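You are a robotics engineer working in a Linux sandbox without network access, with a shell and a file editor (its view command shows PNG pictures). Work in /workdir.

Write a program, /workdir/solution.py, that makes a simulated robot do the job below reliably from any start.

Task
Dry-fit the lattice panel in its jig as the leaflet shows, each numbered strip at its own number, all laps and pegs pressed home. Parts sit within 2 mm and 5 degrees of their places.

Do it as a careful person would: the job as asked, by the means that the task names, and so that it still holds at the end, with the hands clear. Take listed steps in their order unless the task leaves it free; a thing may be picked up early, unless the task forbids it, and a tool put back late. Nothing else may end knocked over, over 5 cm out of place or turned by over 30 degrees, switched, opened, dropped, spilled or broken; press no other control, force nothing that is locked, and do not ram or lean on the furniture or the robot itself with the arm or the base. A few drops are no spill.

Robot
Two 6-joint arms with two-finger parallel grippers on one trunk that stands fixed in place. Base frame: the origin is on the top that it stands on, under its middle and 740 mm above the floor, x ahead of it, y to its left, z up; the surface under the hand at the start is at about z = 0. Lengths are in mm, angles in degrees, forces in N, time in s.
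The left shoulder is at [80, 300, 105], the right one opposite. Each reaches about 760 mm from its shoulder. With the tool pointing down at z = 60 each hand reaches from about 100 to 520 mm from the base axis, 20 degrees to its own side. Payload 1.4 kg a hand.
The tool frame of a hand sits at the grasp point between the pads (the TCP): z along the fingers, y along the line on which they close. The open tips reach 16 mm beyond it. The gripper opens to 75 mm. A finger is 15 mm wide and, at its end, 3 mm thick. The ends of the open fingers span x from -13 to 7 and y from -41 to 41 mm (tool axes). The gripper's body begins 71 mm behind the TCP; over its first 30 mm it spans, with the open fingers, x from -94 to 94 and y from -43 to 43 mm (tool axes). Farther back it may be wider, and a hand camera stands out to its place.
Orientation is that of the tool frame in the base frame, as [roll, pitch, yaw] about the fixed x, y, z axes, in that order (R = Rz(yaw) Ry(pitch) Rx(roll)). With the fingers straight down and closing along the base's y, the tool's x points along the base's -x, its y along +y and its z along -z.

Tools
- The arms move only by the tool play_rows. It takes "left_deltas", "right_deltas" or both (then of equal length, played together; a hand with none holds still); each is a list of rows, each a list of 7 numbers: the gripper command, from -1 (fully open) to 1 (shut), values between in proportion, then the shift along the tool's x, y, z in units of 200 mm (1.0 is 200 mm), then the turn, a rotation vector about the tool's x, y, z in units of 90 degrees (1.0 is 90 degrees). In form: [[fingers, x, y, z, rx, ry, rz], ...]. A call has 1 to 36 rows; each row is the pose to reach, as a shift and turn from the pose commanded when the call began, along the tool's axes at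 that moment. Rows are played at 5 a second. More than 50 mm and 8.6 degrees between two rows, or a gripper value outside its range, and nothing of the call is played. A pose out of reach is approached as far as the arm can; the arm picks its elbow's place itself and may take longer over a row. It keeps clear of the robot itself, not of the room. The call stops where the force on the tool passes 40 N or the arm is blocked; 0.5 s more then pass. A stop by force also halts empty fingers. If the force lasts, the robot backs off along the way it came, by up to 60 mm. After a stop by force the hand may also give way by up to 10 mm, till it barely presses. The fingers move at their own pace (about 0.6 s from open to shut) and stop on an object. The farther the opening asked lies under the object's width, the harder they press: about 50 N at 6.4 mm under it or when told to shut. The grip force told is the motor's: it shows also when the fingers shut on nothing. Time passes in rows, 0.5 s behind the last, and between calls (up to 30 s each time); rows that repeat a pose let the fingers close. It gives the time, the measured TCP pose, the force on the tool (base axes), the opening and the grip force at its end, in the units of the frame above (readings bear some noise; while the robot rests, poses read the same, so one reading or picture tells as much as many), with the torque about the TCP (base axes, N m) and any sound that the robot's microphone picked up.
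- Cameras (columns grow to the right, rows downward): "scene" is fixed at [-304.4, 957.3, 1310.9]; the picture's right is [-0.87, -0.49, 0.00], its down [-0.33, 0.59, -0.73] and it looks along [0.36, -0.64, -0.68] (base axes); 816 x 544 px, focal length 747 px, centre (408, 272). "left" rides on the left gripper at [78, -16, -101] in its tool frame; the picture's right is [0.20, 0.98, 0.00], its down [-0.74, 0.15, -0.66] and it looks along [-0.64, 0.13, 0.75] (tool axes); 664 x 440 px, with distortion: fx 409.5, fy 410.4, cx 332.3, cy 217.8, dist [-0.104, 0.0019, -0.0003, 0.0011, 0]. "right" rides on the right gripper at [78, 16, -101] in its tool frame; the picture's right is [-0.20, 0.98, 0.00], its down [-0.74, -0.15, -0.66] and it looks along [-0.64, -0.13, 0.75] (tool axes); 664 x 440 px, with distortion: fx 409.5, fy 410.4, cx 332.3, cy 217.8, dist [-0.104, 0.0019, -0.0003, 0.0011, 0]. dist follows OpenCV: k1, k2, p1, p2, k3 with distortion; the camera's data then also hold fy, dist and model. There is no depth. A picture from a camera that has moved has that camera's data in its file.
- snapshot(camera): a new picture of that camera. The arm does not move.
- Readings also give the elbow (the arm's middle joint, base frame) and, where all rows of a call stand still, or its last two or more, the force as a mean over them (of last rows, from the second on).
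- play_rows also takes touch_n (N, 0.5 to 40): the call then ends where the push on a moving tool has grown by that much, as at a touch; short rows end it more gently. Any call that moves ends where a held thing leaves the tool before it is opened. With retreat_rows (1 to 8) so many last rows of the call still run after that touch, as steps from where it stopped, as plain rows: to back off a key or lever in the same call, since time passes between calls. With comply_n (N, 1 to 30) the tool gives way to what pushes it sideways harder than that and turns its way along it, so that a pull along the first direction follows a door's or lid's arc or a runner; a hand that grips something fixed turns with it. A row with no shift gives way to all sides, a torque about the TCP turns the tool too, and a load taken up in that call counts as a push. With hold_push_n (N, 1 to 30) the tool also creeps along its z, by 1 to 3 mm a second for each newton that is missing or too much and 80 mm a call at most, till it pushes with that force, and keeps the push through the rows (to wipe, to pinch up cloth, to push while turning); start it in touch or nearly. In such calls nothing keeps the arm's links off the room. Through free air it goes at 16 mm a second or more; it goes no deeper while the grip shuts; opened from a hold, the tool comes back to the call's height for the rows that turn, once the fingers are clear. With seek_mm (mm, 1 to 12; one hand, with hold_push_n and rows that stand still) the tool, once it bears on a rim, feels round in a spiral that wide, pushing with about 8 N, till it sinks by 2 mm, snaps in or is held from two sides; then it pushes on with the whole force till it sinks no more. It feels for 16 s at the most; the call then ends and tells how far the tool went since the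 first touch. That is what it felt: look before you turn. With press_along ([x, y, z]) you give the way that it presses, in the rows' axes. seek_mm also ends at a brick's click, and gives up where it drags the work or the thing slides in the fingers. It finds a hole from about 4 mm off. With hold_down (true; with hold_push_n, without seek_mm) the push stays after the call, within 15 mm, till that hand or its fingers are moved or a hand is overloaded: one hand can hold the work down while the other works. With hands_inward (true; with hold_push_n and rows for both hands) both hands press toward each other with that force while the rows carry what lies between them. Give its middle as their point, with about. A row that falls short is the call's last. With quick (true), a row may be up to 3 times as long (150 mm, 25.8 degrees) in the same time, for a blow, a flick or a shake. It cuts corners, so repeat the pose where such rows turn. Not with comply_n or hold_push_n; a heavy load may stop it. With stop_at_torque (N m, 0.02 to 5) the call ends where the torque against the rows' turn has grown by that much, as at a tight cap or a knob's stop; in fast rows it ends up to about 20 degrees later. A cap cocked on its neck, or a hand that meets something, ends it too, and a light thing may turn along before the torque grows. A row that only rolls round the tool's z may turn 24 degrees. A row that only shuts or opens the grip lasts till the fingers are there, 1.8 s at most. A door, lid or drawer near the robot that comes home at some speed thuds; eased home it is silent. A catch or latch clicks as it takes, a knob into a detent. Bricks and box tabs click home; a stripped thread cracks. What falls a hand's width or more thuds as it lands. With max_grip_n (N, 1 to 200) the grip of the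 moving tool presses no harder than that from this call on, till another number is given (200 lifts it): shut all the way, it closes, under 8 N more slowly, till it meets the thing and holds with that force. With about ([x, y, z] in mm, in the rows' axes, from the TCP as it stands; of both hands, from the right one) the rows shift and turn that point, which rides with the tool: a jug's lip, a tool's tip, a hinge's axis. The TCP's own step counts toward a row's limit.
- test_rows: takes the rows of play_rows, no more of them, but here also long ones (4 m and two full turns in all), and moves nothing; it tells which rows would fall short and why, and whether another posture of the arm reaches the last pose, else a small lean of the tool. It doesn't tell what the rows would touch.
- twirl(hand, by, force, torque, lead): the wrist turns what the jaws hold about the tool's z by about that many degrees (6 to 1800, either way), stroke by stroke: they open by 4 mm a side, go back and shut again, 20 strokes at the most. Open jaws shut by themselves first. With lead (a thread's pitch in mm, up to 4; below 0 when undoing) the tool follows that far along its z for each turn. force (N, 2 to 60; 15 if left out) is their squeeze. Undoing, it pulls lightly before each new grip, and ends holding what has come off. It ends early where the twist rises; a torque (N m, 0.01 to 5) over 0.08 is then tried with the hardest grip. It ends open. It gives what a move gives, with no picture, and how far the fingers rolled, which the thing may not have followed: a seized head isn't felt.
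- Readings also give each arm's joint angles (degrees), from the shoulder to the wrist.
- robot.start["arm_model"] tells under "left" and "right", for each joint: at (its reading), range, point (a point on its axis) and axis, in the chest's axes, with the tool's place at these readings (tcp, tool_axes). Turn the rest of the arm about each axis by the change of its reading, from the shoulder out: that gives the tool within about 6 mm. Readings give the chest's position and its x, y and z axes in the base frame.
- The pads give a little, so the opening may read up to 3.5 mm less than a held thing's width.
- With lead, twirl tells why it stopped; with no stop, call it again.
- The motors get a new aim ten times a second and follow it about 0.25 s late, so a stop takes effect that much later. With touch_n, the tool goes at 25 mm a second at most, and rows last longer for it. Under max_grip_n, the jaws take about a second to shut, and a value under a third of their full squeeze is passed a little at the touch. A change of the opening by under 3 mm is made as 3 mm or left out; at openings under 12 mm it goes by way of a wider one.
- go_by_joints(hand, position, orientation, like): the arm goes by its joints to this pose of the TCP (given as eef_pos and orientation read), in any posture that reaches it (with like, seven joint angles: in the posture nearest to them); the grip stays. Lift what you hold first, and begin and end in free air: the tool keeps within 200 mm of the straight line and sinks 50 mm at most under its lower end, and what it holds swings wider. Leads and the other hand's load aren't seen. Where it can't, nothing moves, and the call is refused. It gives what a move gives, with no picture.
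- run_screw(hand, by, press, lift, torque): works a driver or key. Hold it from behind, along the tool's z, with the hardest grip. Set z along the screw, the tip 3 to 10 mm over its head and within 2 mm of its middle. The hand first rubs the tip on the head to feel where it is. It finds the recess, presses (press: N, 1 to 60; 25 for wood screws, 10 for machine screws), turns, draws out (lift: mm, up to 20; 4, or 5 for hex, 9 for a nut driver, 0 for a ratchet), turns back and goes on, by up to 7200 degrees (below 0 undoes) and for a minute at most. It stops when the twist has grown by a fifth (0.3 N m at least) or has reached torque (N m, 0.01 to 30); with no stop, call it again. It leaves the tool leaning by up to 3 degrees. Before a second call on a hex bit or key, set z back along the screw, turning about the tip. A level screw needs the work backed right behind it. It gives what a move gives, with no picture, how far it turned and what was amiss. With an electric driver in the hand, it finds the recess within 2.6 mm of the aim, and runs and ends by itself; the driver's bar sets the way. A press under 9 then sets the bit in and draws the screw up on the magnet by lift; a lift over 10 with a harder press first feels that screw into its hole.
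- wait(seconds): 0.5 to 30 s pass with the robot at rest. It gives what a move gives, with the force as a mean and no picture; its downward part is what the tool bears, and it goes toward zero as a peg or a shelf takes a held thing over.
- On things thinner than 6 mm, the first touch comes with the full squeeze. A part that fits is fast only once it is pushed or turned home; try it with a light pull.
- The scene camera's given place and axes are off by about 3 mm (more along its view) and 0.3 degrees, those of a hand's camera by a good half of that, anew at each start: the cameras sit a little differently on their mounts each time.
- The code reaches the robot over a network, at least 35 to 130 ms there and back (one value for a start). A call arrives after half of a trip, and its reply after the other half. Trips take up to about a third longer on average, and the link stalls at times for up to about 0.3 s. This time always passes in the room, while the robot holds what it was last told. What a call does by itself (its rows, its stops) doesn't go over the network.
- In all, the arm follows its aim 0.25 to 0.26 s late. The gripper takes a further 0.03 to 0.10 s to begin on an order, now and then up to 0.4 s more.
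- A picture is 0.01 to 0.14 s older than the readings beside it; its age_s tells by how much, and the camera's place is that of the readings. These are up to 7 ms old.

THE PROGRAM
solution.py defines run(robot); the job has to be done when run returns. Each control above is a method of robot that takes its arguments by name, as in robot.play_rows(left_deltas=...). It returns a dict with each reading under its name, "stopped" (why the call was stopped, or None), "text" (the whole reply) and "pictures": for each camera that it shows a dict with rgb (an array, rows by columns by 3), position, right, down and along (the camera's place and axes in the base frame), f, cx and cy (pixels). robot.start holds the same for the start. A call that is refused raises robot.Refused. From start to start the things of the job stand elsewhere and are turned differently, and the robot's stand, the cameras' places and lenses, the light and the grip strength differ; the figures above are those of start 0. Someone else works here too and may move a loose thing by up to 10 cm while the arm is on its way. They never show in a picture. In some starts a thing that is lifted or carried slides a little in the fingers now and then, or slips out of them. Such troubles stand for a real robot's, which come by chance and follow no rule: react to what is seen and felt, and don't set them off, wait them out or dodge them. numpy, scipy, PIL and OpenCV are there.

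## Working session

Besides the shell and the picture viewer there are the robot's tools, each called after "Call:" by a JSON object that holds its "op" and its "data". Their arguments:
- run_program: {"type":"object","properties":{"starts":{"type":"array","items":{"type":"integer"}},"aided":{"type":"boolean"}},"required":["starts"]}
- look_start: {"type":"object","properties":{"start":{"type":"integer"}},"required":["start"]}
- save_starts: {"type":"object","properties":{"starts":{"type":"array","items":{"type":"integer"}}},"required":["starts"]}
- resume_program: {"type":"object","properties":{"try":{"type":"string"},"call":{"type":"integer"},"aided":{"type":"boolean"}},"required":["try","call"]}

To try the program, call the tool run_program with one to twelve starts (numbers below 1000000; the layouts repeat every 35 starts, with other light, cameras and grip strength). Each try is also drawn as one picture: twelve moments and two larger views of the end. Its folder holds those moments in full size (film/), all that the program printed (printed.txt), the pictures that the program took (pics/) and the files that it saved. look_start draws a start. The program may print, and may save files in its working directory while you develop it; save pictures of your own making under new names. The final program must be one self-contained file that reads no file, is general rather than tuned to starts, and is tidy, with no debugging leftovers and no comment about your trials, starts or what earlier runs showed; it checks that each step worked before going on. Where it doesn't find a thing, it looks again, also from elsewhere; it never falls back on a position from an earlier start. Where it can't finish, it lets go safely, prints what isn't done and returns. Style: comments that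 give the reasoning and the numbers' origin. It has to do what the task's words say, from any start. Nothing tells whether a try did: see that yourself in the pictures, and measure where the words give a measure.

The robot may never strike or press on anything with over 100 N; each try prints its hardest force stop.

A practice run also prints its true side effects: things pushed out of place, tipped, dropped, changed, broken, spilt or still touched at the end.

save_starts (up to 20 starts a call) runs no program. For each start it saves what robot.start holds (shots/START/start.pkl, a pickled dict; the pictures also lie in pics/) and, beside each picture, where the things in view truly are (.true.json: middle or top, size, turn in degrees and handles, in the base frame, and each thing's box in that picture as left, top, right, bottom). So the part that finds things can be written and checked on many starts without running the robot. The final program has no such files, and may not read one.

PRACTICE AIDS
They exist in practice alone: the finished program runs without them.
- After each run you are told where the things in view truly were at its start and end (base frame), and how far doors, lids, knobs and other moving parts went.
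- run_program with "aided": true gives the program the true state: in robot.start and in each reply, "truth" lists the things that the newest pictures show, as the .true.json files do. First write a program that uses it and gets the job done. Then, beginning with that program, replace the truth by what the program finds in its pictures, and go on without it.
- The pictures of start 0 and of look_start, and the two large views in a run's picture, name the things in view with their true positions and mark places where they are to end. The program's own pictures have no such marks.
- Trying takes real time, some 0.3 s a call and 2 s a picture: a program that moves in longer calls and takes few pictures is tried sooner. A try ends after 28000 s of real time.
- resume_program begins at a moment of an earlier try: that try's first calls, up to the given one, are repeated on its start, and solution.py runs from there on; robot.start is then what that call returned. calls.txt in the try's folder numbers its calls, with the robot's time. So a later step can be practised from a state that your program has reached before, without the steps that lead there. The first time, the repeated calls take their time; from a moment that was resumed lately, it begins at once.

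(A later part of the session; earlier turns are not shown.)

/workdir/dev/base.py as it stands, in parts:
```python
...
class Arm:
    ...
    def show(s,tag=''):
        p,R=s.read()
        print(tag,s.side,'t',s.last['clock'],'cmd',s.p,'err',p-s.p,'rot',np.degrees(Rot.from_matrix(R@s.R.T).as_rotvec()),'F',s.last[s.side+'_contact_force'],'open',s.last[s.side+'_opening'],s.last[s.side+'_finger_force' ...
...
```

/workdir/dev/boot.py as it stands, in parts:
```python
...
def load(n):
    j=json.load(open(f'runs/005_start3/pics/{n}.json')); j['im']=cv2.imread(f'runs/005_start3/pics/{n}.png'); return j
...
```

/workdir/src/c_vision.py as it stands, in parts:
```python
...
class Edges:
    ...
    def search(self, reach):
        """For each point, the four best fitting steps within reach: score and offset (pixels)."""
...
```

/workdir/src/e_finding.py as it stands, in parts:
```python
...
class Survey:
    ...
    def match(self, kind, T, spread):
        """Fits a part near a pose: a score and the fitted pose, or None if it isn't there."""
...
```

```bash
cd /workdir && cat > dev/story.py <<'EOF'
# log of an aided run, merged with the true poses as they first show.  usage: RUN_startS from to [regex to drop]
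import sys,pickle,re,numpy as np
d='/workdir/runs/'+sys.argv[1]; a,b=int(sys.argv[2]),int(sys.argv[3]); skip=sys.argv[4] if len(sys.argv)>4 else 'XXX'
s=int(d.split('start')[1]); c=np.r_[pickle.load(open('/workdir/tmp/jig.pkl','rb'))[s%35][:2],0]
N={'frame stile':'stile','frame rail':'rail','corner peg':'peg','numbered cross strip':'cross','long notched strip':'long'}
ev=[];seen=[]
for l in pickle.load(open(d+'/looks.pkl','rb')):
    for t in l['truth'] or []:
        if t['name'] not in N: continue
        p=np.array(t['centre'])-c; tl=t.get('tilt',0)
        if not any(n==t['name'] and np.abs(p-q).max()<2.5 and abs(tl-u)<4 for n,q,u in seen):
            seen.append((t['name'],p,tl)); ev.append((l['n']-.5,'  TRUE %d %s %s yaw %d tilt %d'%(l['n'],N[t['name']],p.astype(int),t['yaw'],tl)))
n=0
for line in open(d+'/log.txt'):
    m=re.match(r'\s*(?:ck |! )?(\d+) ',line)
    if m: n=int(m[1])
    if line.startswith('ck') or re.search(skip,line) or 'seating 0' in line: continue
    line=re.sub(r'-?\d+\.\d*',lambda m:'%g'%(round(float(m[0]),1 if abs(float(m[0]))<10 else 0)+0),line.strip()); line=re.sub(r'\s+',' ',line).replace('[ ','[').replace(' ]',']')
    ev.append((n,line[:230]))
for n,t in sorted(ev,key=lambda e:e[0]):
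    if a<=n<=b: print(t)
EOF
python3 dev/story.py 044_start0 303 1070 'in hand'
```

```text
303 seating 6 st[-0.2 0]0.4 st[0 -0.3]0.2 ra[-0.2 0.1]0.2 ra[-0.2 0]0.2
303 plan 3.1 peg right [-4.2 0 38 0 150 0] [-42 405 5 0 0 0] -> goal [67 -157 12 0 0 0]
309 refit [0.3 0.7 -0.3 0 0 -0.1]
314 gripped [2.4 0.3 3.8 0 0.1 0] 6.5 [-0.2 -1.2 -0.6]
  TRUE 316 peg [-43 405  60] yaw -90 tilt 0
  TRUE 319 peg [  65 -155   61] yaw 160 tilt 0
321 LET GO peg 0 2
Setback: the peg has slipped out of the fingers.
322 DROPPED peg [68 -158 32 0.2 0.2 -110]
  TRUE 328 peg [  72 -156   42] yaw 179 tilt 22
335 plan 1.3 peg right [-1.8 0 38 0 170 0] [73 -156 26 0 0 0] -> goal [67 -157 12 0 0 0]
338 refit [2.8 1.9 0.1 0 0 0]
343 gripped [-1.2 -2.3 -0.4 0.8 -0.4 -0.1] 6.5 [1.5 -0.9 0.2]
  TRUE 345 rail [   1 -155   36] yaw 2 tilt 11
  TRUE 345 peg [  70 -155   70] yaw -180 tilt 21
  TRUE 348 rail [  -2 -157   30] yaw 0 tilt 7
  TRUE 348 peg [  69 -158   60] yaw -180 tilt 20
sink 26 6.3,-0.8,21 v6.9,-1.9,17 ~7.3,-1.4,17 p7.5,-1.4,17 ~7.2,-1.9,18 p7.4,-3,17 ~6.3,-1,14 p7.4,-2.1,13 ~6.7,-0.7,13 p7.5,-1.8,13 ~7.2,-0.7,14 p8,-1.2,13 ~7.1,-1,13 p9.1,-1.9,11 v9.8,-0.6,11 ~9.4,-0.5,12 p11,-2,11 ~10,-0.7,12 p
392 plan 4.8 peg right [-4.6 0 37 0 140 0] [2.5 405 5 0 0 0] -> goal [-67 -157 12 0 0 0]
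395 refit [0 0.1 0 0 0 0.6]
400 gripped [0.2 -0.5 0.2 0.1 -0.2 0] 6.5 [1.2 1.6 1.5]
  TRUE 402 peg [  2 405  51] yaw -90 tilt 0
  TRUE 405 peg [  57 -155   32] yaw -100 tilt 90
  TRUE 405 peg [ -66 -157   62] yaw 149 tilt 0
406 LET GO peg 0 3
Setback: the peg has slipped out of the fingers.
407 DROPPED peg [-67 -157 34 -0.3 0 -120]
  TRUE 413 peg [ -68 -156   44] yaw 154 tilt 3
437 aside peg 5 [40 -149 38 59 -17 138] [-19 0 17 0 140 0] 9 3.4
440 refit [0.1 -0.9 2.6 -2.6 -12 -2]
445 gripped [-0.9 -0.1 0 0.1 0.1 0.1] 0 [-0.2 -0.6 0.1]
Setback: the fingers did not close on the peg.
523 plan 1.6 peg left [-0.2 0 37 0 180 0] [48 405 5 0 0 0] -> goal [-67 157 12 0 0 0]
527 refit [0.1 0.3 -0.1 0 0 0]
532 gripped [0 0.1 0.9 0.1 -0.1 -0.1] 6.5 [-0.3 0.5 0.9]
  TRUE 534 peg [ 46 405  54] yaw -90 tilt 0
  TRUE 537 peg [-67 158  61] yaw -130 tilt 0
sink 5 0.2,-0.3,20 v0,-0.3,14 ~0,0.6,12 p0,2,-2 P-0.9,0.8,-2.6
550 plan 7.2 peg left [-1.8 0 38 0 170 0] [92 405 5 0 0 0] -> stop [-220 189 0 0 0 -90]
  TRUE 553 peg [-67 157  30] yaw -129 tilt 1
553 refit [0.3 0 0 0 0 0]
558 gripped [0 -0.5 0.1 0 -0.1 0.1] 6.5 [-0.1 -0.5 0.7]
558 LET GO peg 2 8
Setback: the peg has slipped out of the fingers.
559 DROPPED peg [92 405 35 0.1 0.3 -0.1]
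564 plan 2.5 peg left [2.7 0 38 0 -160 0] [92 405 5 0 0 0] -> goal [67 157 12 0 0 0]
567 refit [0 0 0 0 0 0]
572 gripped [-1.1 -0.5 1.3 0.3 -0.1 0.2] 6.5 [0.3 -0.4 0]
sink 5 0.9,0,18 v0.1,1,14 ~0,0.2,14 p-0.4,-1.8,-1.9 P-0.1,-2.2,-4.6
591 aside peg 5 [106 326 11 -1 -0.9 -92] [8.6 0 18 0 170 0] 9 0.8
595 refit [-7 0.4 0.8 0 1.6 -1.2]
600 gripped [0.6 -0.1 0.1 0.1 0.1 -0.2] 0 [-0.3 -0.5 -0.7]
Setback: the fingers did not close on the peg.
Setback: no peg is found that can be brought to its place.
  TRUE 662 peg [ 66 158  30] yaw 101 tilt 1
859 aside peg 5 [55 -150 42 79 10 -147] [17 0 18 0 -150 0] 9 1.4
Setback: the peg is not where it was.
918 plan 2.4 peg right [1.3 0 38 0 -170 0] [47 -149 26 0 0 0] -> goal [-67 -157 12 0 0 0]
Setback: the peg is not where it was.
933 plan 2.3 peg right [2.7 0 38 0 -160 0] [-68 -156 29 0 0 0] -> goal [-67 -157 12 0 0 0]
937 refit [2 -0.2 -0.1 0 0 0]
942 gripped [-0.4 0.6 0.8 0 0 0] 6.5 [0.4 0.4 0.7]
  TRUE 944 rail [  -3 -158   25] yaw 1 tilt 3
  TRUE 944 peg [ -67 -157   77] yaw 153 tilt 1
  TRUE 947 peg [ -68 -157   58] yaw 153 tilt 1
sink 14 0.8,1.5,18 v1.3,1.2,16 ~0.5,0.7,16 p-1,-1.4,9.8 v3.3,2.2,8.5 ~1.5,0.7,8.9 p0.9,0.7,8 ~1.1,0.6,8.2 p0.7,0.4,7.6 ~0.9,0.1,7.7 p0.9,0.2,7.4 ~1.2,0.2,8 p-0.5,-0.7,1.2 P-1,-1.5,-1.2
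  TRUE 977 peg [  40 -108   23] yaw -42 tilt 61
  TRUE 977 peg [ -68 -158   30] yaw 159 tilt 4
1022 seating 11 st[-0.1 0]0.1 st[-0.1 0]0.1 ra[-0.1 -0.1]0.1 ra[-0.2 -0.1]0.1 pe[-13 -1.2 -2.3]0.8 pe[-0.1 2.9 -3.4]0.8 pe[-0.5 -1.7 -0.5]0.8 pe[-0.1 -0.2 0.5]0.8
1031 squared [67 -157] [-1.2 -2.5 0] -0.2 [0.7 -0.4 0.8 0 0 -0.2] 0
1033 squared [67 -157] [-1.2 -2.5 0] -0.2 [0.3 -0.2 0.9 0 0 -0.2] 28
1044 squared [-67 -157] [2.7 -3.3 0] -0.1 [1.1 0.9 1.3 -0.1 0.1 -0.1] 6.5
1046 squared [-67 -157] [2.7 -3.3 0] -0.1 [1.1 0.8 1.3 -0.1 0.1 -0.1] 28
1066 seating 5 pe[-5.2 1.2 1.2]0.7 pe[-0.5 0.3 -0.1]0.8
1067 plan 1.3 cross strip right [-7.1 0 24 0 170 0] [-57 290 7 0 0 90] -> goal [0 108 12 0 0 0]
1070 refit [-0.6 0 0.2 0.2 0 0]
```

```bash
cd /workdir && python3 dev/story.py 044_start1 255 960 'in hand|refit|plan.*cross|gripped|TRUE.*cross' | cut -c1-200 | head -70
```

```text
257 seating 3 st[-0.3 -1]0.7 st[-1.6 0.8]0.6 ra[0.4 -0.3]0.4 ra[-0.8 -0.5]0.5
257 plan 1.8 peg left [-3.2 0 38 0 160 0] [-42 405 5 0 0 0] -> goal [67 -157 12 0 0 0]
  TRUE 269 peg [-42 404  55] yaw -90 tilt 0
  TRUE 272 peg [  68 -156   61] yaw -180 tilt 0
sink 1 -0.4,-0.2,19
275 LET GO peg 1 4
Setback: the peg has slipped out of the fingers.
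276 DROPPED peg [68 -158 27 0 -0.2 -90]
  TRUE 282 peg [  67 -159   43] yaw 158 tilt 7
296 plan 1.6 peg right [-1.8 0 38 0 170 0] [67 -160 29 0 0 0] -> goal [-67 -157 12 0 0 0]
  TRUE 308 rail [   2 -159   36] yaw -1 tilt 11
  TRUE 308 peg [  66 -161   71] yaw 159 tilt 3
  TRUE 311 rail [  -2 -139   32] yaw 19 tilt 14
  TRUE 311 peg [ -56 -152   63] yaw 163 tilt 40
sink 5 -0.8,0,22 v-3.5,-3,19 ~-3.6,-1.8,18 p-13,-9.9,-3.4 P-11,-10,-5.9
324 plan 1.8 peg left [-3.2 0 38 0 160 0] [2.5 405 5 0 0 0] -> goal [67 -157 12 0 0 0]
  TRUE 329 rail [   1 -142   30] yaw 17 tilt 7
  TRUE 329 peg [ -69 -153   34] yaw -25 tilt 94
334 LET GO peg 3 8
Setback: the peg has slipped out of the fingers.
335 DROPPED peg [3 404 36 0.1 -0.1 0.1]
340 plan 1.6 peg left [-1.8 0 38 0 170 0] [48 405 5 0 0 0] -> goal [67 157 12 0 0 0]
  TRUE 350 peg [ 48 405  54] yaw -90 tilt 0
  TRUE 353 peg [ 67 158  60] yaw -130 tilt 0
sink 5 -0.4,-0.2,19 v-0.3,-0.6,14 ~-1,-0.5,14 p-0.5,-1.6,0.2 P-1.1,-1.9,-0.3
366 plan 1.8 peg left [-3.2 0 38 0 160 0] [2.5 405 5 0 0 0] -> goal [67 -157 12 0 0 0]
  TRUE 369 peg [ 66 157  30] yaw -130 tilt 0
  TRUE 376 peg [  2 405  53] yaw -89 tilt 0
  TRUE 379 peg [-202 -119    4] yaw 0 tilt 90
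sink 8 -1.8,-2.2,14 v-0.2,-0.2,14 ~-1.1,-3.8,7.9 p-1.7,-4.1,6.6 v-1.9,-2.8,7.4 ~-1.5,-0.2,6 p-1.1,-1.5,-1.6 P-1.4,-1,-1.5
396 plan 1.3 peg left [-1.8 0 38 0 170 0] [92 405 5 0 0 0] -> goal [-67 157 12 0 0 0]
  TRUE 399 peg [  67 -156   30] yaw -178 tilt 0
sink 5 -0.4,-0.2,19 v-0.5,0.3,15 ~-0.8,0.4,13 p-1,-0.5,1.2 P-1.2,0.4,0.2
  TRUE 436 peg [-68 157  30] yaw -110 tilt 1
436 look left [-0.2 0.6 -0.4 0.2 0.2 0] 0.4 580
456 look left [-1.3 -0.3 0.5 0.1 0 0] 0.4 425
459 look left [-0.7 0.3 0.7 0.1 0 0.1] 0.4 517
462 look left [-0.3 -0.5 0 0.1 0.1 0] 0.4 328
472 look left [-0.2 0.6 -0.4 0 0 0.1] 0.3 390
475 look left [0 -0.6 -0.4 -0.1 -0.1 0] 0.4 453
478 look left [0 -0.2 -0.3 0.2 0 0] 0.3 389
481 look left [0.2 -0.3 -0.1 0.1 0 -0.1] 0.3 316
484 look left [-0.4 -0.7 -0.1 0 0 0] 0.3 378
487 look left [-0.4 -0.3 -0.1 0.1 0.1 0] 0.4 518
487 seating 15 st[0.1 -0.1]0.2 st[-0.2 0.2]0.2 ra[-0.1 -0.3]0.2 ra?6 pe[-9.6 12 2.1]0.9 pe[-0.3 -0.2 0.9]1 pe[0.6 -0.2 0.3]1 pe[0 -0.2 -1.5]1
498 squared [-67 -157] [-4.2 -4.9 0] 0.1 [1.3 -0.6 2.5 0.2 0.1 0.1] 0
500 squared [-67 -157] [-4.2 -4.9 0] 0.1 [1.4 -0.1 2.5 0.2 0.1 0] 28
510 look left [0.6 -0.1 -0.1 0.1 -0.1 0] 0.3 434
513 look left [0 -1.1 -0.3 0.1 0.1 0] 0.3 350
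516 look left [-0.5 -0.3 0.2 0.1 0.2 0] 0.4 421
519 look left [0.1 -0.6 -0.2 0.1 0.1 0] 0.3 286
522 look left [-0.1 -0.3 0.1 0.1 -0.1 0] 0.3 386
525 look left [1.1 0 -0.4 0.2 -0.1 -0.2] 0.3 411
528 look left [-0.8 -0.4 0.9 0.1 0 -0.1] 0.4 419
531 look left [-1 -1.2 -1 0 0.2 -0.1] 0.4 364
534 look left [-0.9 -0.3 0.7 0 0.1 0] 0.3 419
534 seating 9 ra?6 pe?2.4
537 look left [-0.3 -0.3 -0.5 0.3 0 -0.1] 0.3 372
540 look left [-0.6 -0.2 -0.3 0.2 0.1 -0.1] 0.3 339
543 look left [0.5 -0.7 0.7 0.1 0 0] 0.4 508
546 look left [-0.4 -0.7 -0.5 0.2 0.1 0] 0.3 328
549 look left [0.2 -0.4 0.2 0.2 0.1 -0.1] 0.4 481
552 look left [-0.6 -0.4 -0.1 0.2 0.2 0] 0.3 383
555 look left [0.2 -0.4 0.2 0.3 0 0] 0.4 483
558 look left [0 -0.5 -0.3 0.2 0.1 -0.1] 0.4 409
561 look left [-0.6 -0.3 0 0.1 0.1 0] 0.3 379
564 look left [0.1 -0.8 -0.2 0.1 0 -0.1] 0.3 365
564 seating 9 ra?6 pe?8.4
  TRUE 575 cross [-56 291  48] yaw -90 tilt 1
  TRUE 578 cross [ -1 108  54] yaw -180 tilt 1
```

```bash
cd /workdir && python3 dev/story.py 044_start5 430 700 'in hand|refit|plan.*cross|TRUE.*cross' | cut -c1-200 | head -50; grep seating runs/044_start5/log.txt | tail -6 | cut -c1-250
```

```text
430 gripped [1.5 -0.2 0.2 0.3 0.1 0] 6.7 [-0.2 0.5 0]
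sink 12 0,0.2,19 v0.3,0.8,15 ~-0.6,-1.9,15 p-0.6,-2.4,15 ~0.4,-1,14 p0.5,-1.2,15 ~0.2,-0.3,15 p-0.2,-0.5,15 ~-1.5,-4.7,15 p-1.4,-4.5,15 ~-0.9,1.4,13 p-1.2,0.9,5.2
454 LET GO peg 1 4
Setback: the peg has slipped out of the fingers.
455 DROPPED peg [-67 157 10 -0.2 0.6 -50]
  TRUE 475 peg [-67 157  36] yaw -136 tilt 0
475 plan 2 peg left [-0.2 0 37 0 180 0] [-66 156 27 0 0 0] -> goal [-67 157 12 0 0 0]
483 gripped [-0.1 0.5 1.3 -0.1 0.3 0] 6.5 [0.3 -1.2 0.5]
  TRUE 485 rail [ -1 156  48] yaw -180 tilt 5
  TRUE 485 peg [ 66 157  52] yaw -142 tilt 5
  TRUE 488 rail [ -2 166  32] yaw -172 tilt 4
  TRUE 488 peg [ 65 176  38] yaw -134 tilt 4
sink 23 -0.4,-0.2,22 v-0.5,-0.1,15 ~-0.4,-0.2,15 p-0.7,0.2,8.3 v-0.6,-0.5,7.7 ~-0.4,0.2,7.9 p-0.6,0.1,7.9 ~-0.2,-0.7,8 p-0.3,-0.9,7.9 ~0,0.3,7.6 p-0.3,-0.1,7.6 ~-0.7,0.1,7.8 p-0.8,0.6,7.6 ~-0.8,-0.5,7
  TRUE 561 rail [ -2 171  28] yaw -169 tilt 5
  TRUE 561 peg [-68 159  31] yaw -120 tilt 5
  TRUE 564 peg [ 64 184  36] yaw -132 tilt 6
591 look left [0 -0.4 0 0 -0.1 -0.1] 0.4 535
614 look left [0.7 0.4 0.1 0 0 -0.1] 0.4 525
617 seating 15 st[-0.2 -0.1]0.1 st[-0.2 -0.1]0.1 ra[0.1 -0.2]0.1 ra?6 pe[-0.4 0.1 0.5]0.8 pe[-2.2 -0.5 -1.3]0.7 pe[0.1 -1.4 -1.1]0.8 pe[1.5 -5.7 -0.1]0.7
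628 tamped peg 0 -0.8
653 look right [-0.7 0.1 -0.4 -0.1 0 0] 0.4 683
675 seating 9 ra?6 pe[1 -5.8 -0.9]0.6
684 squared [-67 157] [-6.3 -1 0] 0.1 [2.3 -1 -2.8 0.3 0.6 0.1] 6.7
686 squared [-67 157] [-6.3 -1 0] 0.1 [2.5 -1.2 -3 0.3 0.6 0.2] 29
  TRUE 691 rail [ -4 179  27] yaw -160 tilt 1
  TRUE 691 peg [ 59 202  35] yaw -122 tilt 2
  TRUE 694 peg [-67 156  30] yaw -112 tilt 2
    1281 seating 15 st[ 0.1 -0.3]0.1 st[-0.4 -0.2]0.1 ra[-0.1 -0.2]0.1 ra?6.0 pe[-0.6 -0.1  0.3]0.9 pe[19.6  1.7 -0.1]0.7 pe[-0.6 -0.8  0. ]0.8 pe[-14.6  -1.   -1.1]0.6 cr[-0.1 -0.1]0.1 cr[-0.2 -0.1]0.2 cr[-0. -0.]0.1 cr[-0.1 -0.1]0.1 cr[-0.2 -0.1]0.
    1330 seating 9 ra[-6.9 -3.7]1.3 pe[-8.6  2.9 -4.1]0.7
    1364 seating 4 pe[13.7  4.9 -6.4]0.8
    1477 seating 13 st[-0.2 -0.1]0.1 st[-0.2 -0. ]0.1 ra[-0.3 -0.2]0.1 ra[-7.4 -8.2]0.3 pe[-0.6  0.   0. ]0.8 pe[-0.3 -1.3 -0.1]0.8 pe[-0.5 -0.6 -0.5]0.8 pe[-2.3 -1.7 -0.9]0.8 cr[-0.1  0.1]0.1 cr[-0.  0.]0.1 cr[-0.1  0.1]0.1 cr[-0.1  0. ]0.2 cr[-0.  
    1477 seating 0
    1477 seating 0
```

```bash
cd /workdir && python3 dev/story.py 044_start3 290 960 'in hand|plan.*cross|sink|Setback: the peg has' | cut -c1-130 | grep -v "^Setback: the fingers did not close" | head -90
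```

```text
  TRUE 295 peg [ 18 380   4] yaw -91 tilt 90
299 plan 1.5 peg left [1.3 0 38 0 -170 0] [92 405 5 0 0 0] -> goal [67 157 12 0 0 0]
304 refit [2.7 -0.7 -0.2 0 0 0.2]
309 gripped [-0.3 0.2 0.9 -0.1 0.1 0.3] 6.6 [-0.6 0.3 0]
  TRUE 311 peg [ 93 406  54] yaw -89 tilt 0
311 LET GO peg 6 15
312 DROPPED peg [83 199 47 -0.1 -0.3 -33]
321 plan 1.6 peg left [-1.8 0 38 0 170 0] [2.5 405 5 0 0 0] -> goal [-67 157 12 0 0 0]
  TRUE 324 peg [123 372   4] yaw -42 tilt 90
324 refit [0.2 0.2 0 0 0 0]
329 gripped [0.3 -0.3 -0.4 0 0 0] 6.6 [0.6 0 -0.5]
  TRUE 331 peg [  1 405  52] yaw -90 tilt 0
  TRUE 334 peg [-68 157  62] yaw -150 tilt 0
334 LET GO peg 0 4
335 DROPPED peg [-68 157 38 -0.1 0.3 -60]
  TRUE 340 peg [-68 157  41] yaw -147 tilt 0
355 plan 2.1 peg left [-0.2 0 37 0 180 0] [-68 157 29 0 0 0] -> goal [-67 157 12 0 0 0]
360 refit [-2.4 -2.5 -0.2 0 0 0]
365 gripped [-0.1 0.8 -0.7 -0.1 -0.1 0.2] 6.4 [0 0.1 0.3]
  TRUE 367 rail [ -2 157  25] yaw 179 tilt 3
  TRUE 367 peg [-68 156  72] yaw -149 tilt 2
  TRUE 370 peg [-66 158  55] yaw -139 tilt 2
412 plan 3 peg left [-4.2 0 38 0 150 0] [48 405 5 0 0 0] -> goal [67 -157 12 0 0 0]
  TRUE 415 peg [-67 156  30] yaw -142 tilt 0
415 refit [0.1 0.3 -0.2 0 0 0.1]
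420 gripped [-0.3 -0.3 -0.6 0 0.1 0.1] 6.4 [0.3 -0.2 -0.7]
  TRUE 422 peg [ 46 405  53] yaw -91 tilt 0
  TRUE 425 peg [  67 -156   58] yaw 169 tilt 0
442 aside peg 5 [-16 292 11 -0.1 -0.1 -90] [6.6 0 18 0 160 0] 9 1.2
  TRUE 445 peg [  67 -157   30] yaw 169 tilt 0
445 refit [3.3 0.9 1.8 0 1.8 0.6]
450 gripped [-0.2 -0.3 -0.5 -0.1 0 0] 0 [0.9 -0.2 0.2]
463 aside peg 5 [123 372 0.5 -4.4 -1.9 -133] [8.6 0 18 0 170 0] 9 5.1
466 refit [0.1 -0.1 0.1 0 0.6 0.6]
471 gripped [1 0.5 -1.1 0 0.2 -0.3] 6.6 [-1 -0.5 -0.9]
480 gripped [1.9 2 -1.3 -0.2 0.4 -0.4] 6.8 [0.2 0.3 0.8]
  TRUE 483 peg [ 68  54 179] yaw -46 tilt 106
  TRUE 488 peg [-134  -23   51] yaw -101 tilt 178
493 down [-0.8 -0.7 -1 -0.1 0 0] [0 0.3 2]
498 plan 1.3 peg right [-0.2 0 37 0 180 0] [-132 -18 0 0 0 -110] -> goal [-67 -157 12 0 0 0]
  TRUE 501 peg [-133  -20   18] yaw -101 tilt 180
501 refit [1.9 -1 -0.6 0 -0.1 0]
506 gripped [0 0.6 0.1 -0.1 -0.1 0] 6.4 [0.3 0.3 -0.6]
  TRUE 508 peg [-133  -20   47] yaw -101 tilt 180
  TRUE 512 peg [ -68 -156   62] yaw 79 tilt 180
515 LET GO peg 1 5
516 DROPPED peg [-67 -158 24 0 -0.3 70]
  TRUE 524 peg [ -68 -157   44] yaw 100 tilt 176
548 plan 1.3 peg right [-0.2 0 37 0 180 0] [-68 -158 29 0 0 0] -> goal [-67 -157 12 0 0 0]
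553 refit [-0.6 1.3 0 0 0 0]
558 gripped [1.5 -0.8 -0.3 0.1 0.1 0] 6.4 [1.2 -0.3 0]
558 LET GO peg 5 8
559 DROPPED peg [-67 -157 60 -0.1 0 -0.1]
  TRUE 566 rail [   0 -157   24] yaw -1 tilt 14
  TRUE 566 peg [  67 -160   33] yaw 168 tilt 14
  TRUE 566 peg [-122 -240    4] yaw 99 tilt 90
575 aside peg 5 [-122 -240 -0.1 0 0 -171] [-9.1 0 18 0 -170 0] 9 2.2
579 refit [0.3 0.3 -0.5 0 -1.2 -0.6]
584 gripped [1 0.1 -0.9 0.1 0.1 0] 6.6 [-0.8 0.1 -0.7]
  TRUE 586 peg [-121 -239   36] yaw 98 tilt 90
593 gripped [-1.2 3.4 1.6 -0.4 -0.5 0.2] 14 [0.1 -0.1 -0.1]
Setback: the other hand did not get hold of the peg.
  TRUE 602 peg [ -61 -223   37] yaw -151 tilt 89
607 down [0.4 -0.9 -1 -0.1 0 0.1] [0.6 0.1 0.4]
610 aside peg 5 [-62 -223 0 0 0 -60] [-13 0 18 0 170 0] 9 0.9
  TRUE 614 peg [ -57 -222    4] yaw -150 tilt 90
614 look right [-0.5 0.5 1.3 0.1 -0.3 0.6] 0.4 147
614 refit [2.7 3.5 -0.1 0 1.6 -1.1]
619 gripped [0 0.1 0.3 0.1 -0.1 -0.1] 6.4 [0.1 0.3 0.1]
  TRUE 621 peg [ -57 -223   37] yaw -151 tilt 90
621 look right [-0.6 0.3 2.6 0.1 -0.3 0.7] 0.3 137
629 gripped [1.8 -1.4 1.4 0.2 -0.1 -0.4] 6.6 [0.6 0.3 0.3]
  TRUE 632 peg [ 14  21 203] yaw 9 tilt 141
  TRUE 637 peg [-179    5   47] yaw 13 tilt 178
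642 down [1.6 0.7 0.6 0 -0.2 -0.1] [0.8 -0.5 1.4]
647 plan 3.6 peg left [-0.2 0 37 0 180 0] [-181 5.5 0 0 0 105] -> goal [67 157 12 0 0 0]
  TRUE 650 peg [-180    5   18] yaw 12 tilt 180
650 refit [0.2 -1.1 -0.2 0.1 -0.1 0.2]
655 gripped [0 -0.6 -0.1 0 -0.1 0] 6.6 [-0.9 0.6 0.3]
680 aside peg 5 [18 381 0.3 0 -0.5 -2] [0.1 8 18 115 -115 22] 4.5 4
  TRUE 684 peg [ 67 157  30] yaw 67 tilt 180
684 refit [-0.2 -1 0.1 0 3.7 -1]
690 gripped [5.9 7.2 -5.7 -2.1 1.6 -1] 3.6 [1.1 0.5 0]
  TRUE 697 peg [ 17 383   4] yaw -92 tilt 90
705 aside peg 5 [18 383 1 0 -1.2 -3.1] [0.1 9.6 19 113 -113 25] 4.5 7.5
709 refit [-0.5 0 -0.6 0 4.4 0.6]
714 gripped [6 8.1 -6.7 -1.7 0.8 -0.8] 3.6 [1.2 -0.7 0.4]
723 aside peg 5 [17 383 0.9 5.3 -0.1 178] [0.3 9 19 115 -114 22] 4.5 6.6
727 refit [-0.2 -0.1 -0.5 0 0.8 0.1]
732 gripped [3.6 7.5 -4.5 -1.7 0.9 -0.9] 3.6 [0.6 0.2 -0.2]
```

```bash
cd /workdir && python3 dev/story.py 044_start7 380 960 'in hand|plan.*cross|sink|Setback: the peg has' | cut -c1-130 | grep -v "^Setback: the fingers did not close" | head -60
```

```text
383 gripped [-0.2 -0.2 0 -0.1 0.2 0] 6.5 [0.1 0.4 0.6]
  TRUE 385 peg [-43 405  54] yaw -90 tilt 0
385 LET GO peg 6 18
386 DROPPED peg [-23 258 55 0 0.1 -37]
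  TRUE 391 peg [-37 372   4] yaw -148 tilt 90
396 aside peg 5 [-40 370 5.7 -12 -17 -71] [4.8 0 18 0 150 0] 9 3.8
Setback: the peg is not where it was.
410 aside peg 5 [-37 373 0.3 -1.2 -2.3 -57] [-2.1 0.5 18 -0.4 165 -2.7] 4.5 5.3
  TRUE 414 peg [ -68 -156   30] yaw 133 tilt 3
414 refit [-0.5 -0.2 -0.1 -0.1 2.4 -2.2]
419 gripped [0.5 0.5 0.2 -0.1 0.2 -0.2] 6.5 [0.1 0.9 0]
  TRUE 421 peg [-38 372  36] yaw -148 tilt 89
  TRUE 424 peg [-142  157   36] yaw -135 tilt 89
429 down [-0.4 0.1 -0.6 0.1 0.1 0] [-0.5 -0.3 2]
434 aside peg 5 [-141 155 0 0 0 -45] [-13 0 18 0 170 0] 9 1
  TRUE 437 peg [-142  155    4] yaw -135 tilt 90
437 refit [-1.4 -0.3 0.1 0 3.1 0.5]
442 gripped [1.8 0.2 1.1 0 0.1 0] 6.5 [1 -0.5 0.7]
  TRUE 444 peg [-140  153   37] yaw -135 tilt 90
451 gripped [2 0.6 0.3 -0.1 0.1 0.3] 6.5 [0.2 -0.3 0.1]
  TRUE 454 peg [ 15 157 133] yaw -173 tilt 121
456 LET GO peg 15 36
! 457 ['heard: thud']
457 DROPPED peg [120 -233 63 40 16 -158]
  TRUE 464 peg [ 120 -127    4] yaw 10 tilt 90
476 aside peg 5 [149 257 24 0.4 -0.4 90] [13 0 18 0 -170 0] 9 1.8
Setback: the peg is not where it was.
506 aside peg 5 [120 -128 0.4 -1.4 1.2 99] [20 2.9 19 -4 -150 15] 4.5 15
510 refit [-0.2 0 -0.1 0 -0.3 0.7]
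515 gripped [1.2 -0.5 -1.2 0.1 0.4 0] 0 [0.2 -0.1 0]
576 aside peg 5 [119 -126 0.3 0.8 0.9 -82] [-0.1 3.2 19 126 -126 2.9] 4.5 15
581 refit [0.1 0 0.1 0 1.1 -0.3]
586 gripped [0.1 0.6 -4.3 0 -0.3 0.2] 0 [0.1 -0.2 0]
  TRUE 592 peg [ 118 -120    4] yaw 8 tilt 90
596 aside peg 5 [118 -120 0.7 2.5 2.9 -83] [0.8 2.9 19 126 -126 -3.5] 4.5 14
599 refit [0 0.1 -0.3 0 -0.8 0.4]
605 gripped [-0.2 -1.1 -3.6 0.5 -0.2 0] 0 [0.3 -0.2 0.9]
  TRUE 611 peg [ 117 -107    4] yaw 6 tilt 90
614 shove [117 -107 0.8 3.2 3.7 -83] [-26 4.5 18 -77 162 8.7] [30 0 0]
Setback: the peg is not where it was.
639 aside peg 5 [117 -108 -0.1 -0.6 -0.6 -84] [-0.5 4.7 20 125 -125 9.1] 4.5 28
642 refit [0.1 -0.1 -0.2 0 0.9 0.5]
Setback: the fingers did not get down beside the peg.
649 aside peg 5 [117 -108 -0.3 0.1 0.1 -83] [-0.4 4.9 20 124 -124 9.2] 4.5 39
652 refit [-0.2 0.1 0.1 0 0 -0.6]
Setback: the fingers did not get down beside the peg.
659 aside peg 5 [117 -107 -0.2 0.1 0.1 -84] [-0.2 2.8 19 -127 127 -0.7] 4.5 37
662 refit [0.1 0 0 0 -0.7 0.8]
Setback: the fingers did not get down beside the peg.
Giving up: the pegs could not be fitted
Not done: peg (near left), cross strip (1), cross strip (2), cross strip (3), cross strip (4), cross strip (5), cross strip (6), c
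END calls 673 pics 110 cpu 164
```

```bash
cd /workdir
python3 dev/story.py 044_start0 1900 2030 'XX' | cut -c1-260 | head -50; grep -B6 -A3 "stile can not be" runs/044_start1/log.txt | cut -c1-200
```

```text
1901 in hand [0 0 0 0 -0.1 0] 0.7 53 | [0.3 -0.1 -0.2 0 -1.1 0.1] 0.6 55
Setback: the cross strip is stuck 6 mm over its place.
sink 14 0.2,0,19 v-1,-0.4,12 v0.6,-0.3,5.6 ~0.7,-0.2,6.4 ~0.6,-0.3,6.5 ~0.5,-0.2,6.4 ~0.5,0.1,6.4 ~0,-0.1,6.8 p0.2,0.1,6.3 ~0.7,0,6.4 ~-0.5,-0.4,6.4 ~0.5,0.4,6.7 p1,0,6.4 ~-0.1,0.3,6.5
  TRUE 1924 cross [-161   24   43] yaw -90 tilt 0
1924 in hand [0.4 0 0 -0.1 0 0] 0.6 38 | [0.7 -0.1 -0.4 0 -1.1 0.1] 0.6 39
1930 down [0.8 -0.2 -0.3 -0.1 -0.1 -0.1] [0.7 0.2 -0.4]
1933 plan 1.7 cross strip right [-3.4 0 24 0 -170 0] [-159 25 0 0 0 90] -> goal [0 -108 12 0 0 0]
  TRUE 1936 cross [-160   25    9] yaw -90 tilt 0
1936 refit [-0.7 0.6 -0.3 -0.1 0 0.1]
1941 gripped [-0.8 0.2 0.3 -0.1 0 -0.2] 4.9 [0.2 -0.2 0.3]
  TRUE 1943 cross [-159   24   40] yaw -90 tilt 0
1943 in hand [-0.1 -0.1 0 0 0 0] 0.5 16 | [0.1 -0.1 0.1 0 -0.7 0] 0.5 16
  TRUE 1946 cross [   2 -107   70] yaw 180 tilt 1
1946 in hand [0 -0.7 0.1 0.3 0.1 0.3] 0.4 36 | [0.2 -0.2 3.7 0.3 2.6 0] 0.4 35
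! 1958 ['right hand out of reach, approached as far as the arm can: row 2 (row 2: joint 4 at its end (1 is at the shoulder); short by 25 mm and 0 degrees)']
Trying again, as the right arm fell short of its aim.
sink 3 -2,-0.2,35 v-1.2,0.2,25 ~6,-0.8,98
1963 in hand [0 -0.7 0.1 0.3 0.1 0.2] 0.4 36 | [0.1 -0.3 4.2 0.4 1.5 -0.1] 0.4 34
! 1974 ['right hand out of reach, approached as far as the arm can: row 3 (row 3: joint 4 at its end (1 is at the shoulder); short by 41 mm and 2 degrees)']
Trying again, as the right arm fell short of its aim.
sink 2 -3.7,0.4,48 v-2.8,-0.2,40
  TRUE 1979 cross [   3 -107  114] yaw 180 tilt 5
1979 in hand [0 -0.1 0 0.5 0 -0.2] 0 0 | [4 0.3 4.1 0.6 -1.5 -0.2] 0 0
Setback: SVD did not converge.
sink 2 -9.9,0.6,104 v-14,-0.3,118
  TRUE 1987 cross [-181  235  105] yaw 149 tilt 3
1987 in hand [0 -0.2 0.1 0.5 0 -0.2] 0 0 | [2.8 0.3 4.5 0.7 -1.6 -0.2] 0 0
1992 down [-3.5 -2.4 61 -0.4 -1.1 0.2] [0.3 0.6 1.2]
Setback: something is in the way of the cross strip.
  TRUE 1997 cross [  13 -252  104] yaw 61 tilt 3
1997 in hand [0 -0.3 0.1 0.6 0 -0.2] 0 0 | [2 0.3 4.7 0.8 -1.2 -0.2] 0 0
2002 down [-7.9 -1.1 90 -0.3 -1 0.1] [0.1 1 0.3]
Setback: something is in the way of the cross strip.
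  TRUE 2007 cross [ -24 -260  105] yaw 45 tilt 3
2007 in hand [0 -0.3 0.1 0.6 0 -0.2] 0 0 | [1.9 0.3 4.5 0.7 -1.3 -0.2] 0 0
2012 down [-8.1 -1.8 90 0 -1 -0.2] [-0.4 0.6 1]
Setback: something is in the way of the cross strip.
  TRUE 2017 cross [ -59 -293  105] yaw 29 tilt 3
2017 in hand [-0.1 -0.3 0.1 0.6 0 -0.2] 0 0 | [2.1 0.3 4.6 0.7 -1.3 -0.2] 0 0
2022 down [-8.2 -0.9 90 0 -1.1 0] [-0.6 0.5 1.1]
Setback: something is in the way of the cross strip.
  TRUE 2028 cross [-125 -287  106] yaw -136 tilt 3
2028 in hand [0 -0.3 0 0.3 -0.1 -0.3] 0 0 | [3.9 0.2 4 0.5 -2.2 -0.2] 0 0
    sink 4 -0.9,0.4,8.2 v0.1,0.2,3.6 ~-0.4,2.4,-0.7 P-0.5,2.6,-0.8
ck 102 t 219
    104 plan 2.48 stile left [-22.25   0.    24.92   0.   160.     0.  ] [  10.98 -224.44    0.07    0.01   -0.05   -0.74] -> goal [-67.   0.  12.   0.   0. -90.]
    109 refit [-0.81 -0.   -0.04 -0.02 -0.13 -0.16]
    114 gripped [ 1.98  0.07  4.3  -0.22  0.12  0.1 ] 31.2 [-0.1  0.2  2.1]
    116 in hand [-0.38  0.38  0.18  0.    0.07 -0.21] 0.6 95 | [-0.79  0.33  0.52 -0.02  0.19 -0.22] 0.61 94
Setback: the stile can not be brought there as it is held.
ck 116 t 246
    121 in hand [-0.08 -0.14  0.19  0.01  0.02  0.03] 0.77 103 | [-0.18 -0.17  0.28 -0.02  0.04  0.04] 0.78 104
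    126 down [ 2.12 -0.24  0.35  0.04 -0.25  0.06] [-0.5 -0.8  3.5]
```

```bash
cd /workdir && sed -n '1940,1950p;1984,1988p' runs/044_start0/calls.txt | cut -c1-300; grep -ci refus runs/044_start*/calls.txt; python3 - <<'EOF'
import pickle,numpy as np
np.set_printoptions(precision=1,suppress=True,linewidth=200)
C,P=pickle.load(open('/workdir/runs/044_start0/calls.pkl','rb'))
for n,name,kw,rep in C:
    if 1942<=n<=1950 or 1984<=n<=1987: print(n,name,kw.get('hand',list(kw)[0]),np.array(kw.get('position',0)),np.array(kw.get('orientation',0)),rep.get('right_eef_pos'),rep.get('right_orientation'),rep.get('right_joint angles'))
for p in P:
    if 1942<=p['n']<=1950: print(p['n'],p['q'],p['plan'],len(p['aims']))
EOF
```

```text
1940 4303.2 s play_rows
1941 4304.3 s play_rows
1942 4306.5 s play_rows
1943 4306.5 s snapshot
1944 4311.4 s play_rows
1945 4312.2 s go_by_joints
1946 4312.3 s snapshot
1947 4314.3 s play_rows
1948 4315.4 s play_rows
1949 4316.6 s play_rows
1950 4317.9 s play_rows
1984 4345.4 s play_rows
1985 4351.5 s play_rows
1986 4352.2 s go_by_joints
1987 4352.3 s snapshot
1988 4355.0 s play_rows
runs/044_start0/calls.txt:0
runs/044_start1/calls.txt:0
runs/044_start2/calls.txt:0
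runs/044_start3/calls.txt:0
runs/044_start4/calls.txt:0
runs/044_start5/calls.txt:0
runs/044_start7/calls.txt:0
runs/044_start8/calls.txt:0
1942 play_rows right_deltas 0 0 [149.7, -162.0, 57.3] [179.9, -9.8, -89.0] [67.1, -4.2, 0.0, 126.8, 66.4, 93.8, -23.6]
1943 snapshot camera 0 0 None None None
1944 play_rows right_deltas 0 0 [307.4, -292.2, 85.6] [179.9, -8.5, -179.2] [1.5, 12.8, 0.0, 101.4, 74.3, 89.8, 0.8]
1945 go_by_joints right [ 307.9 -293.1   86.6] [-179.9   -8.1 -179.1] [307.4, -292.5, 85.6] [-179.8, -8.5, -179.1] [1.7, 12.7, 0.0, 101.4, 74.3, 90.1, 0.7]
1946 snapshot camera 0 0 None None None
1947 play_rows right_deltas 0 0 [303.9, -293.6, 72.6] [-179.9, -10.2, -179.2] [1.4, 14.1, 0.0, 103.3, 72.7, 90.0, 0.6]
1948 play_rows right_deltas 0 0 [304.7, -293.2, 70.4] [-179.9, -10.0, -179.2] [1.4, 14.3, 0.0, 103.5, 72.2, 90.0, 0.7]
1949 play_rows right_deltas 0 0 [305.2, -293.5, 66.8] [-179.9, -9.9, -179.2] [1.4, 14.5, 0.0, 104.1, 71.3, 90.0, 0.7]
1950 play_rows right_deltas 0 0 [305.7, -293.1, 59.1] [-179.9, -9.9, -179.3] [1.4, 15.1, 0.0, 105.2, 69.7, 90.0, 0.7]
1984 play_rows right_deltas 0 0 [298.0, -292.5, 105.4] [-179.6, -10.2, -179.6] [1.7, 11.7, 0.0, 98.8, 79.7, 90.2, 1.3]
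1985 play_rows right_deltas 0 0 [123.4, 55.4, 124.3] [179.5, -7.6, 149.9] [69.6, 15.0, 0.0, 89.3, 73.9, 82.6, 99.8]
1986 go_by_joints right [123.6  53.7 124.1] [179.8  -7.7 149.8] [124.6, 55.1, 124.6] [179.5, -7.6, 149.8] [69.4, 15.0, 0.0, 89.3, 73.9, 82.6, 99.8]
1987 snapshot camera 0 0 None None None
1942 [ 67.1  -4.2 126.8  66.4  -3.9  23.6] [ 67.2  -4.5 126.6  66.7  -3.8  23.5] 8
1944 [  1.5  12.8 101.4  74.3   0.2  -0.7] [  1.5  12.5 101.4  74.2   0.   -0.6] 21
1947 [  1.4  14.2 103.2  72.8   0.   -0.6] [  1.4  14.1 102.9  72.9   0.   -0.7] 6
1948 [  1.5  14.3 103.6  72.1   0.   -0.7] [  1.4  14.2 103.4  72.1   0.   -0.7] 3
1949 [  1.4  14.5 104.1  71.3   0.   -0.6] [  1.4  14.4 104.   71.3   0.   -0.7] 3
1950 [  1.5  15.1 105.2  69.6   0.   -0.7] [  1.4  14.8 105.2  69.6   0.   -0.7] 4
```

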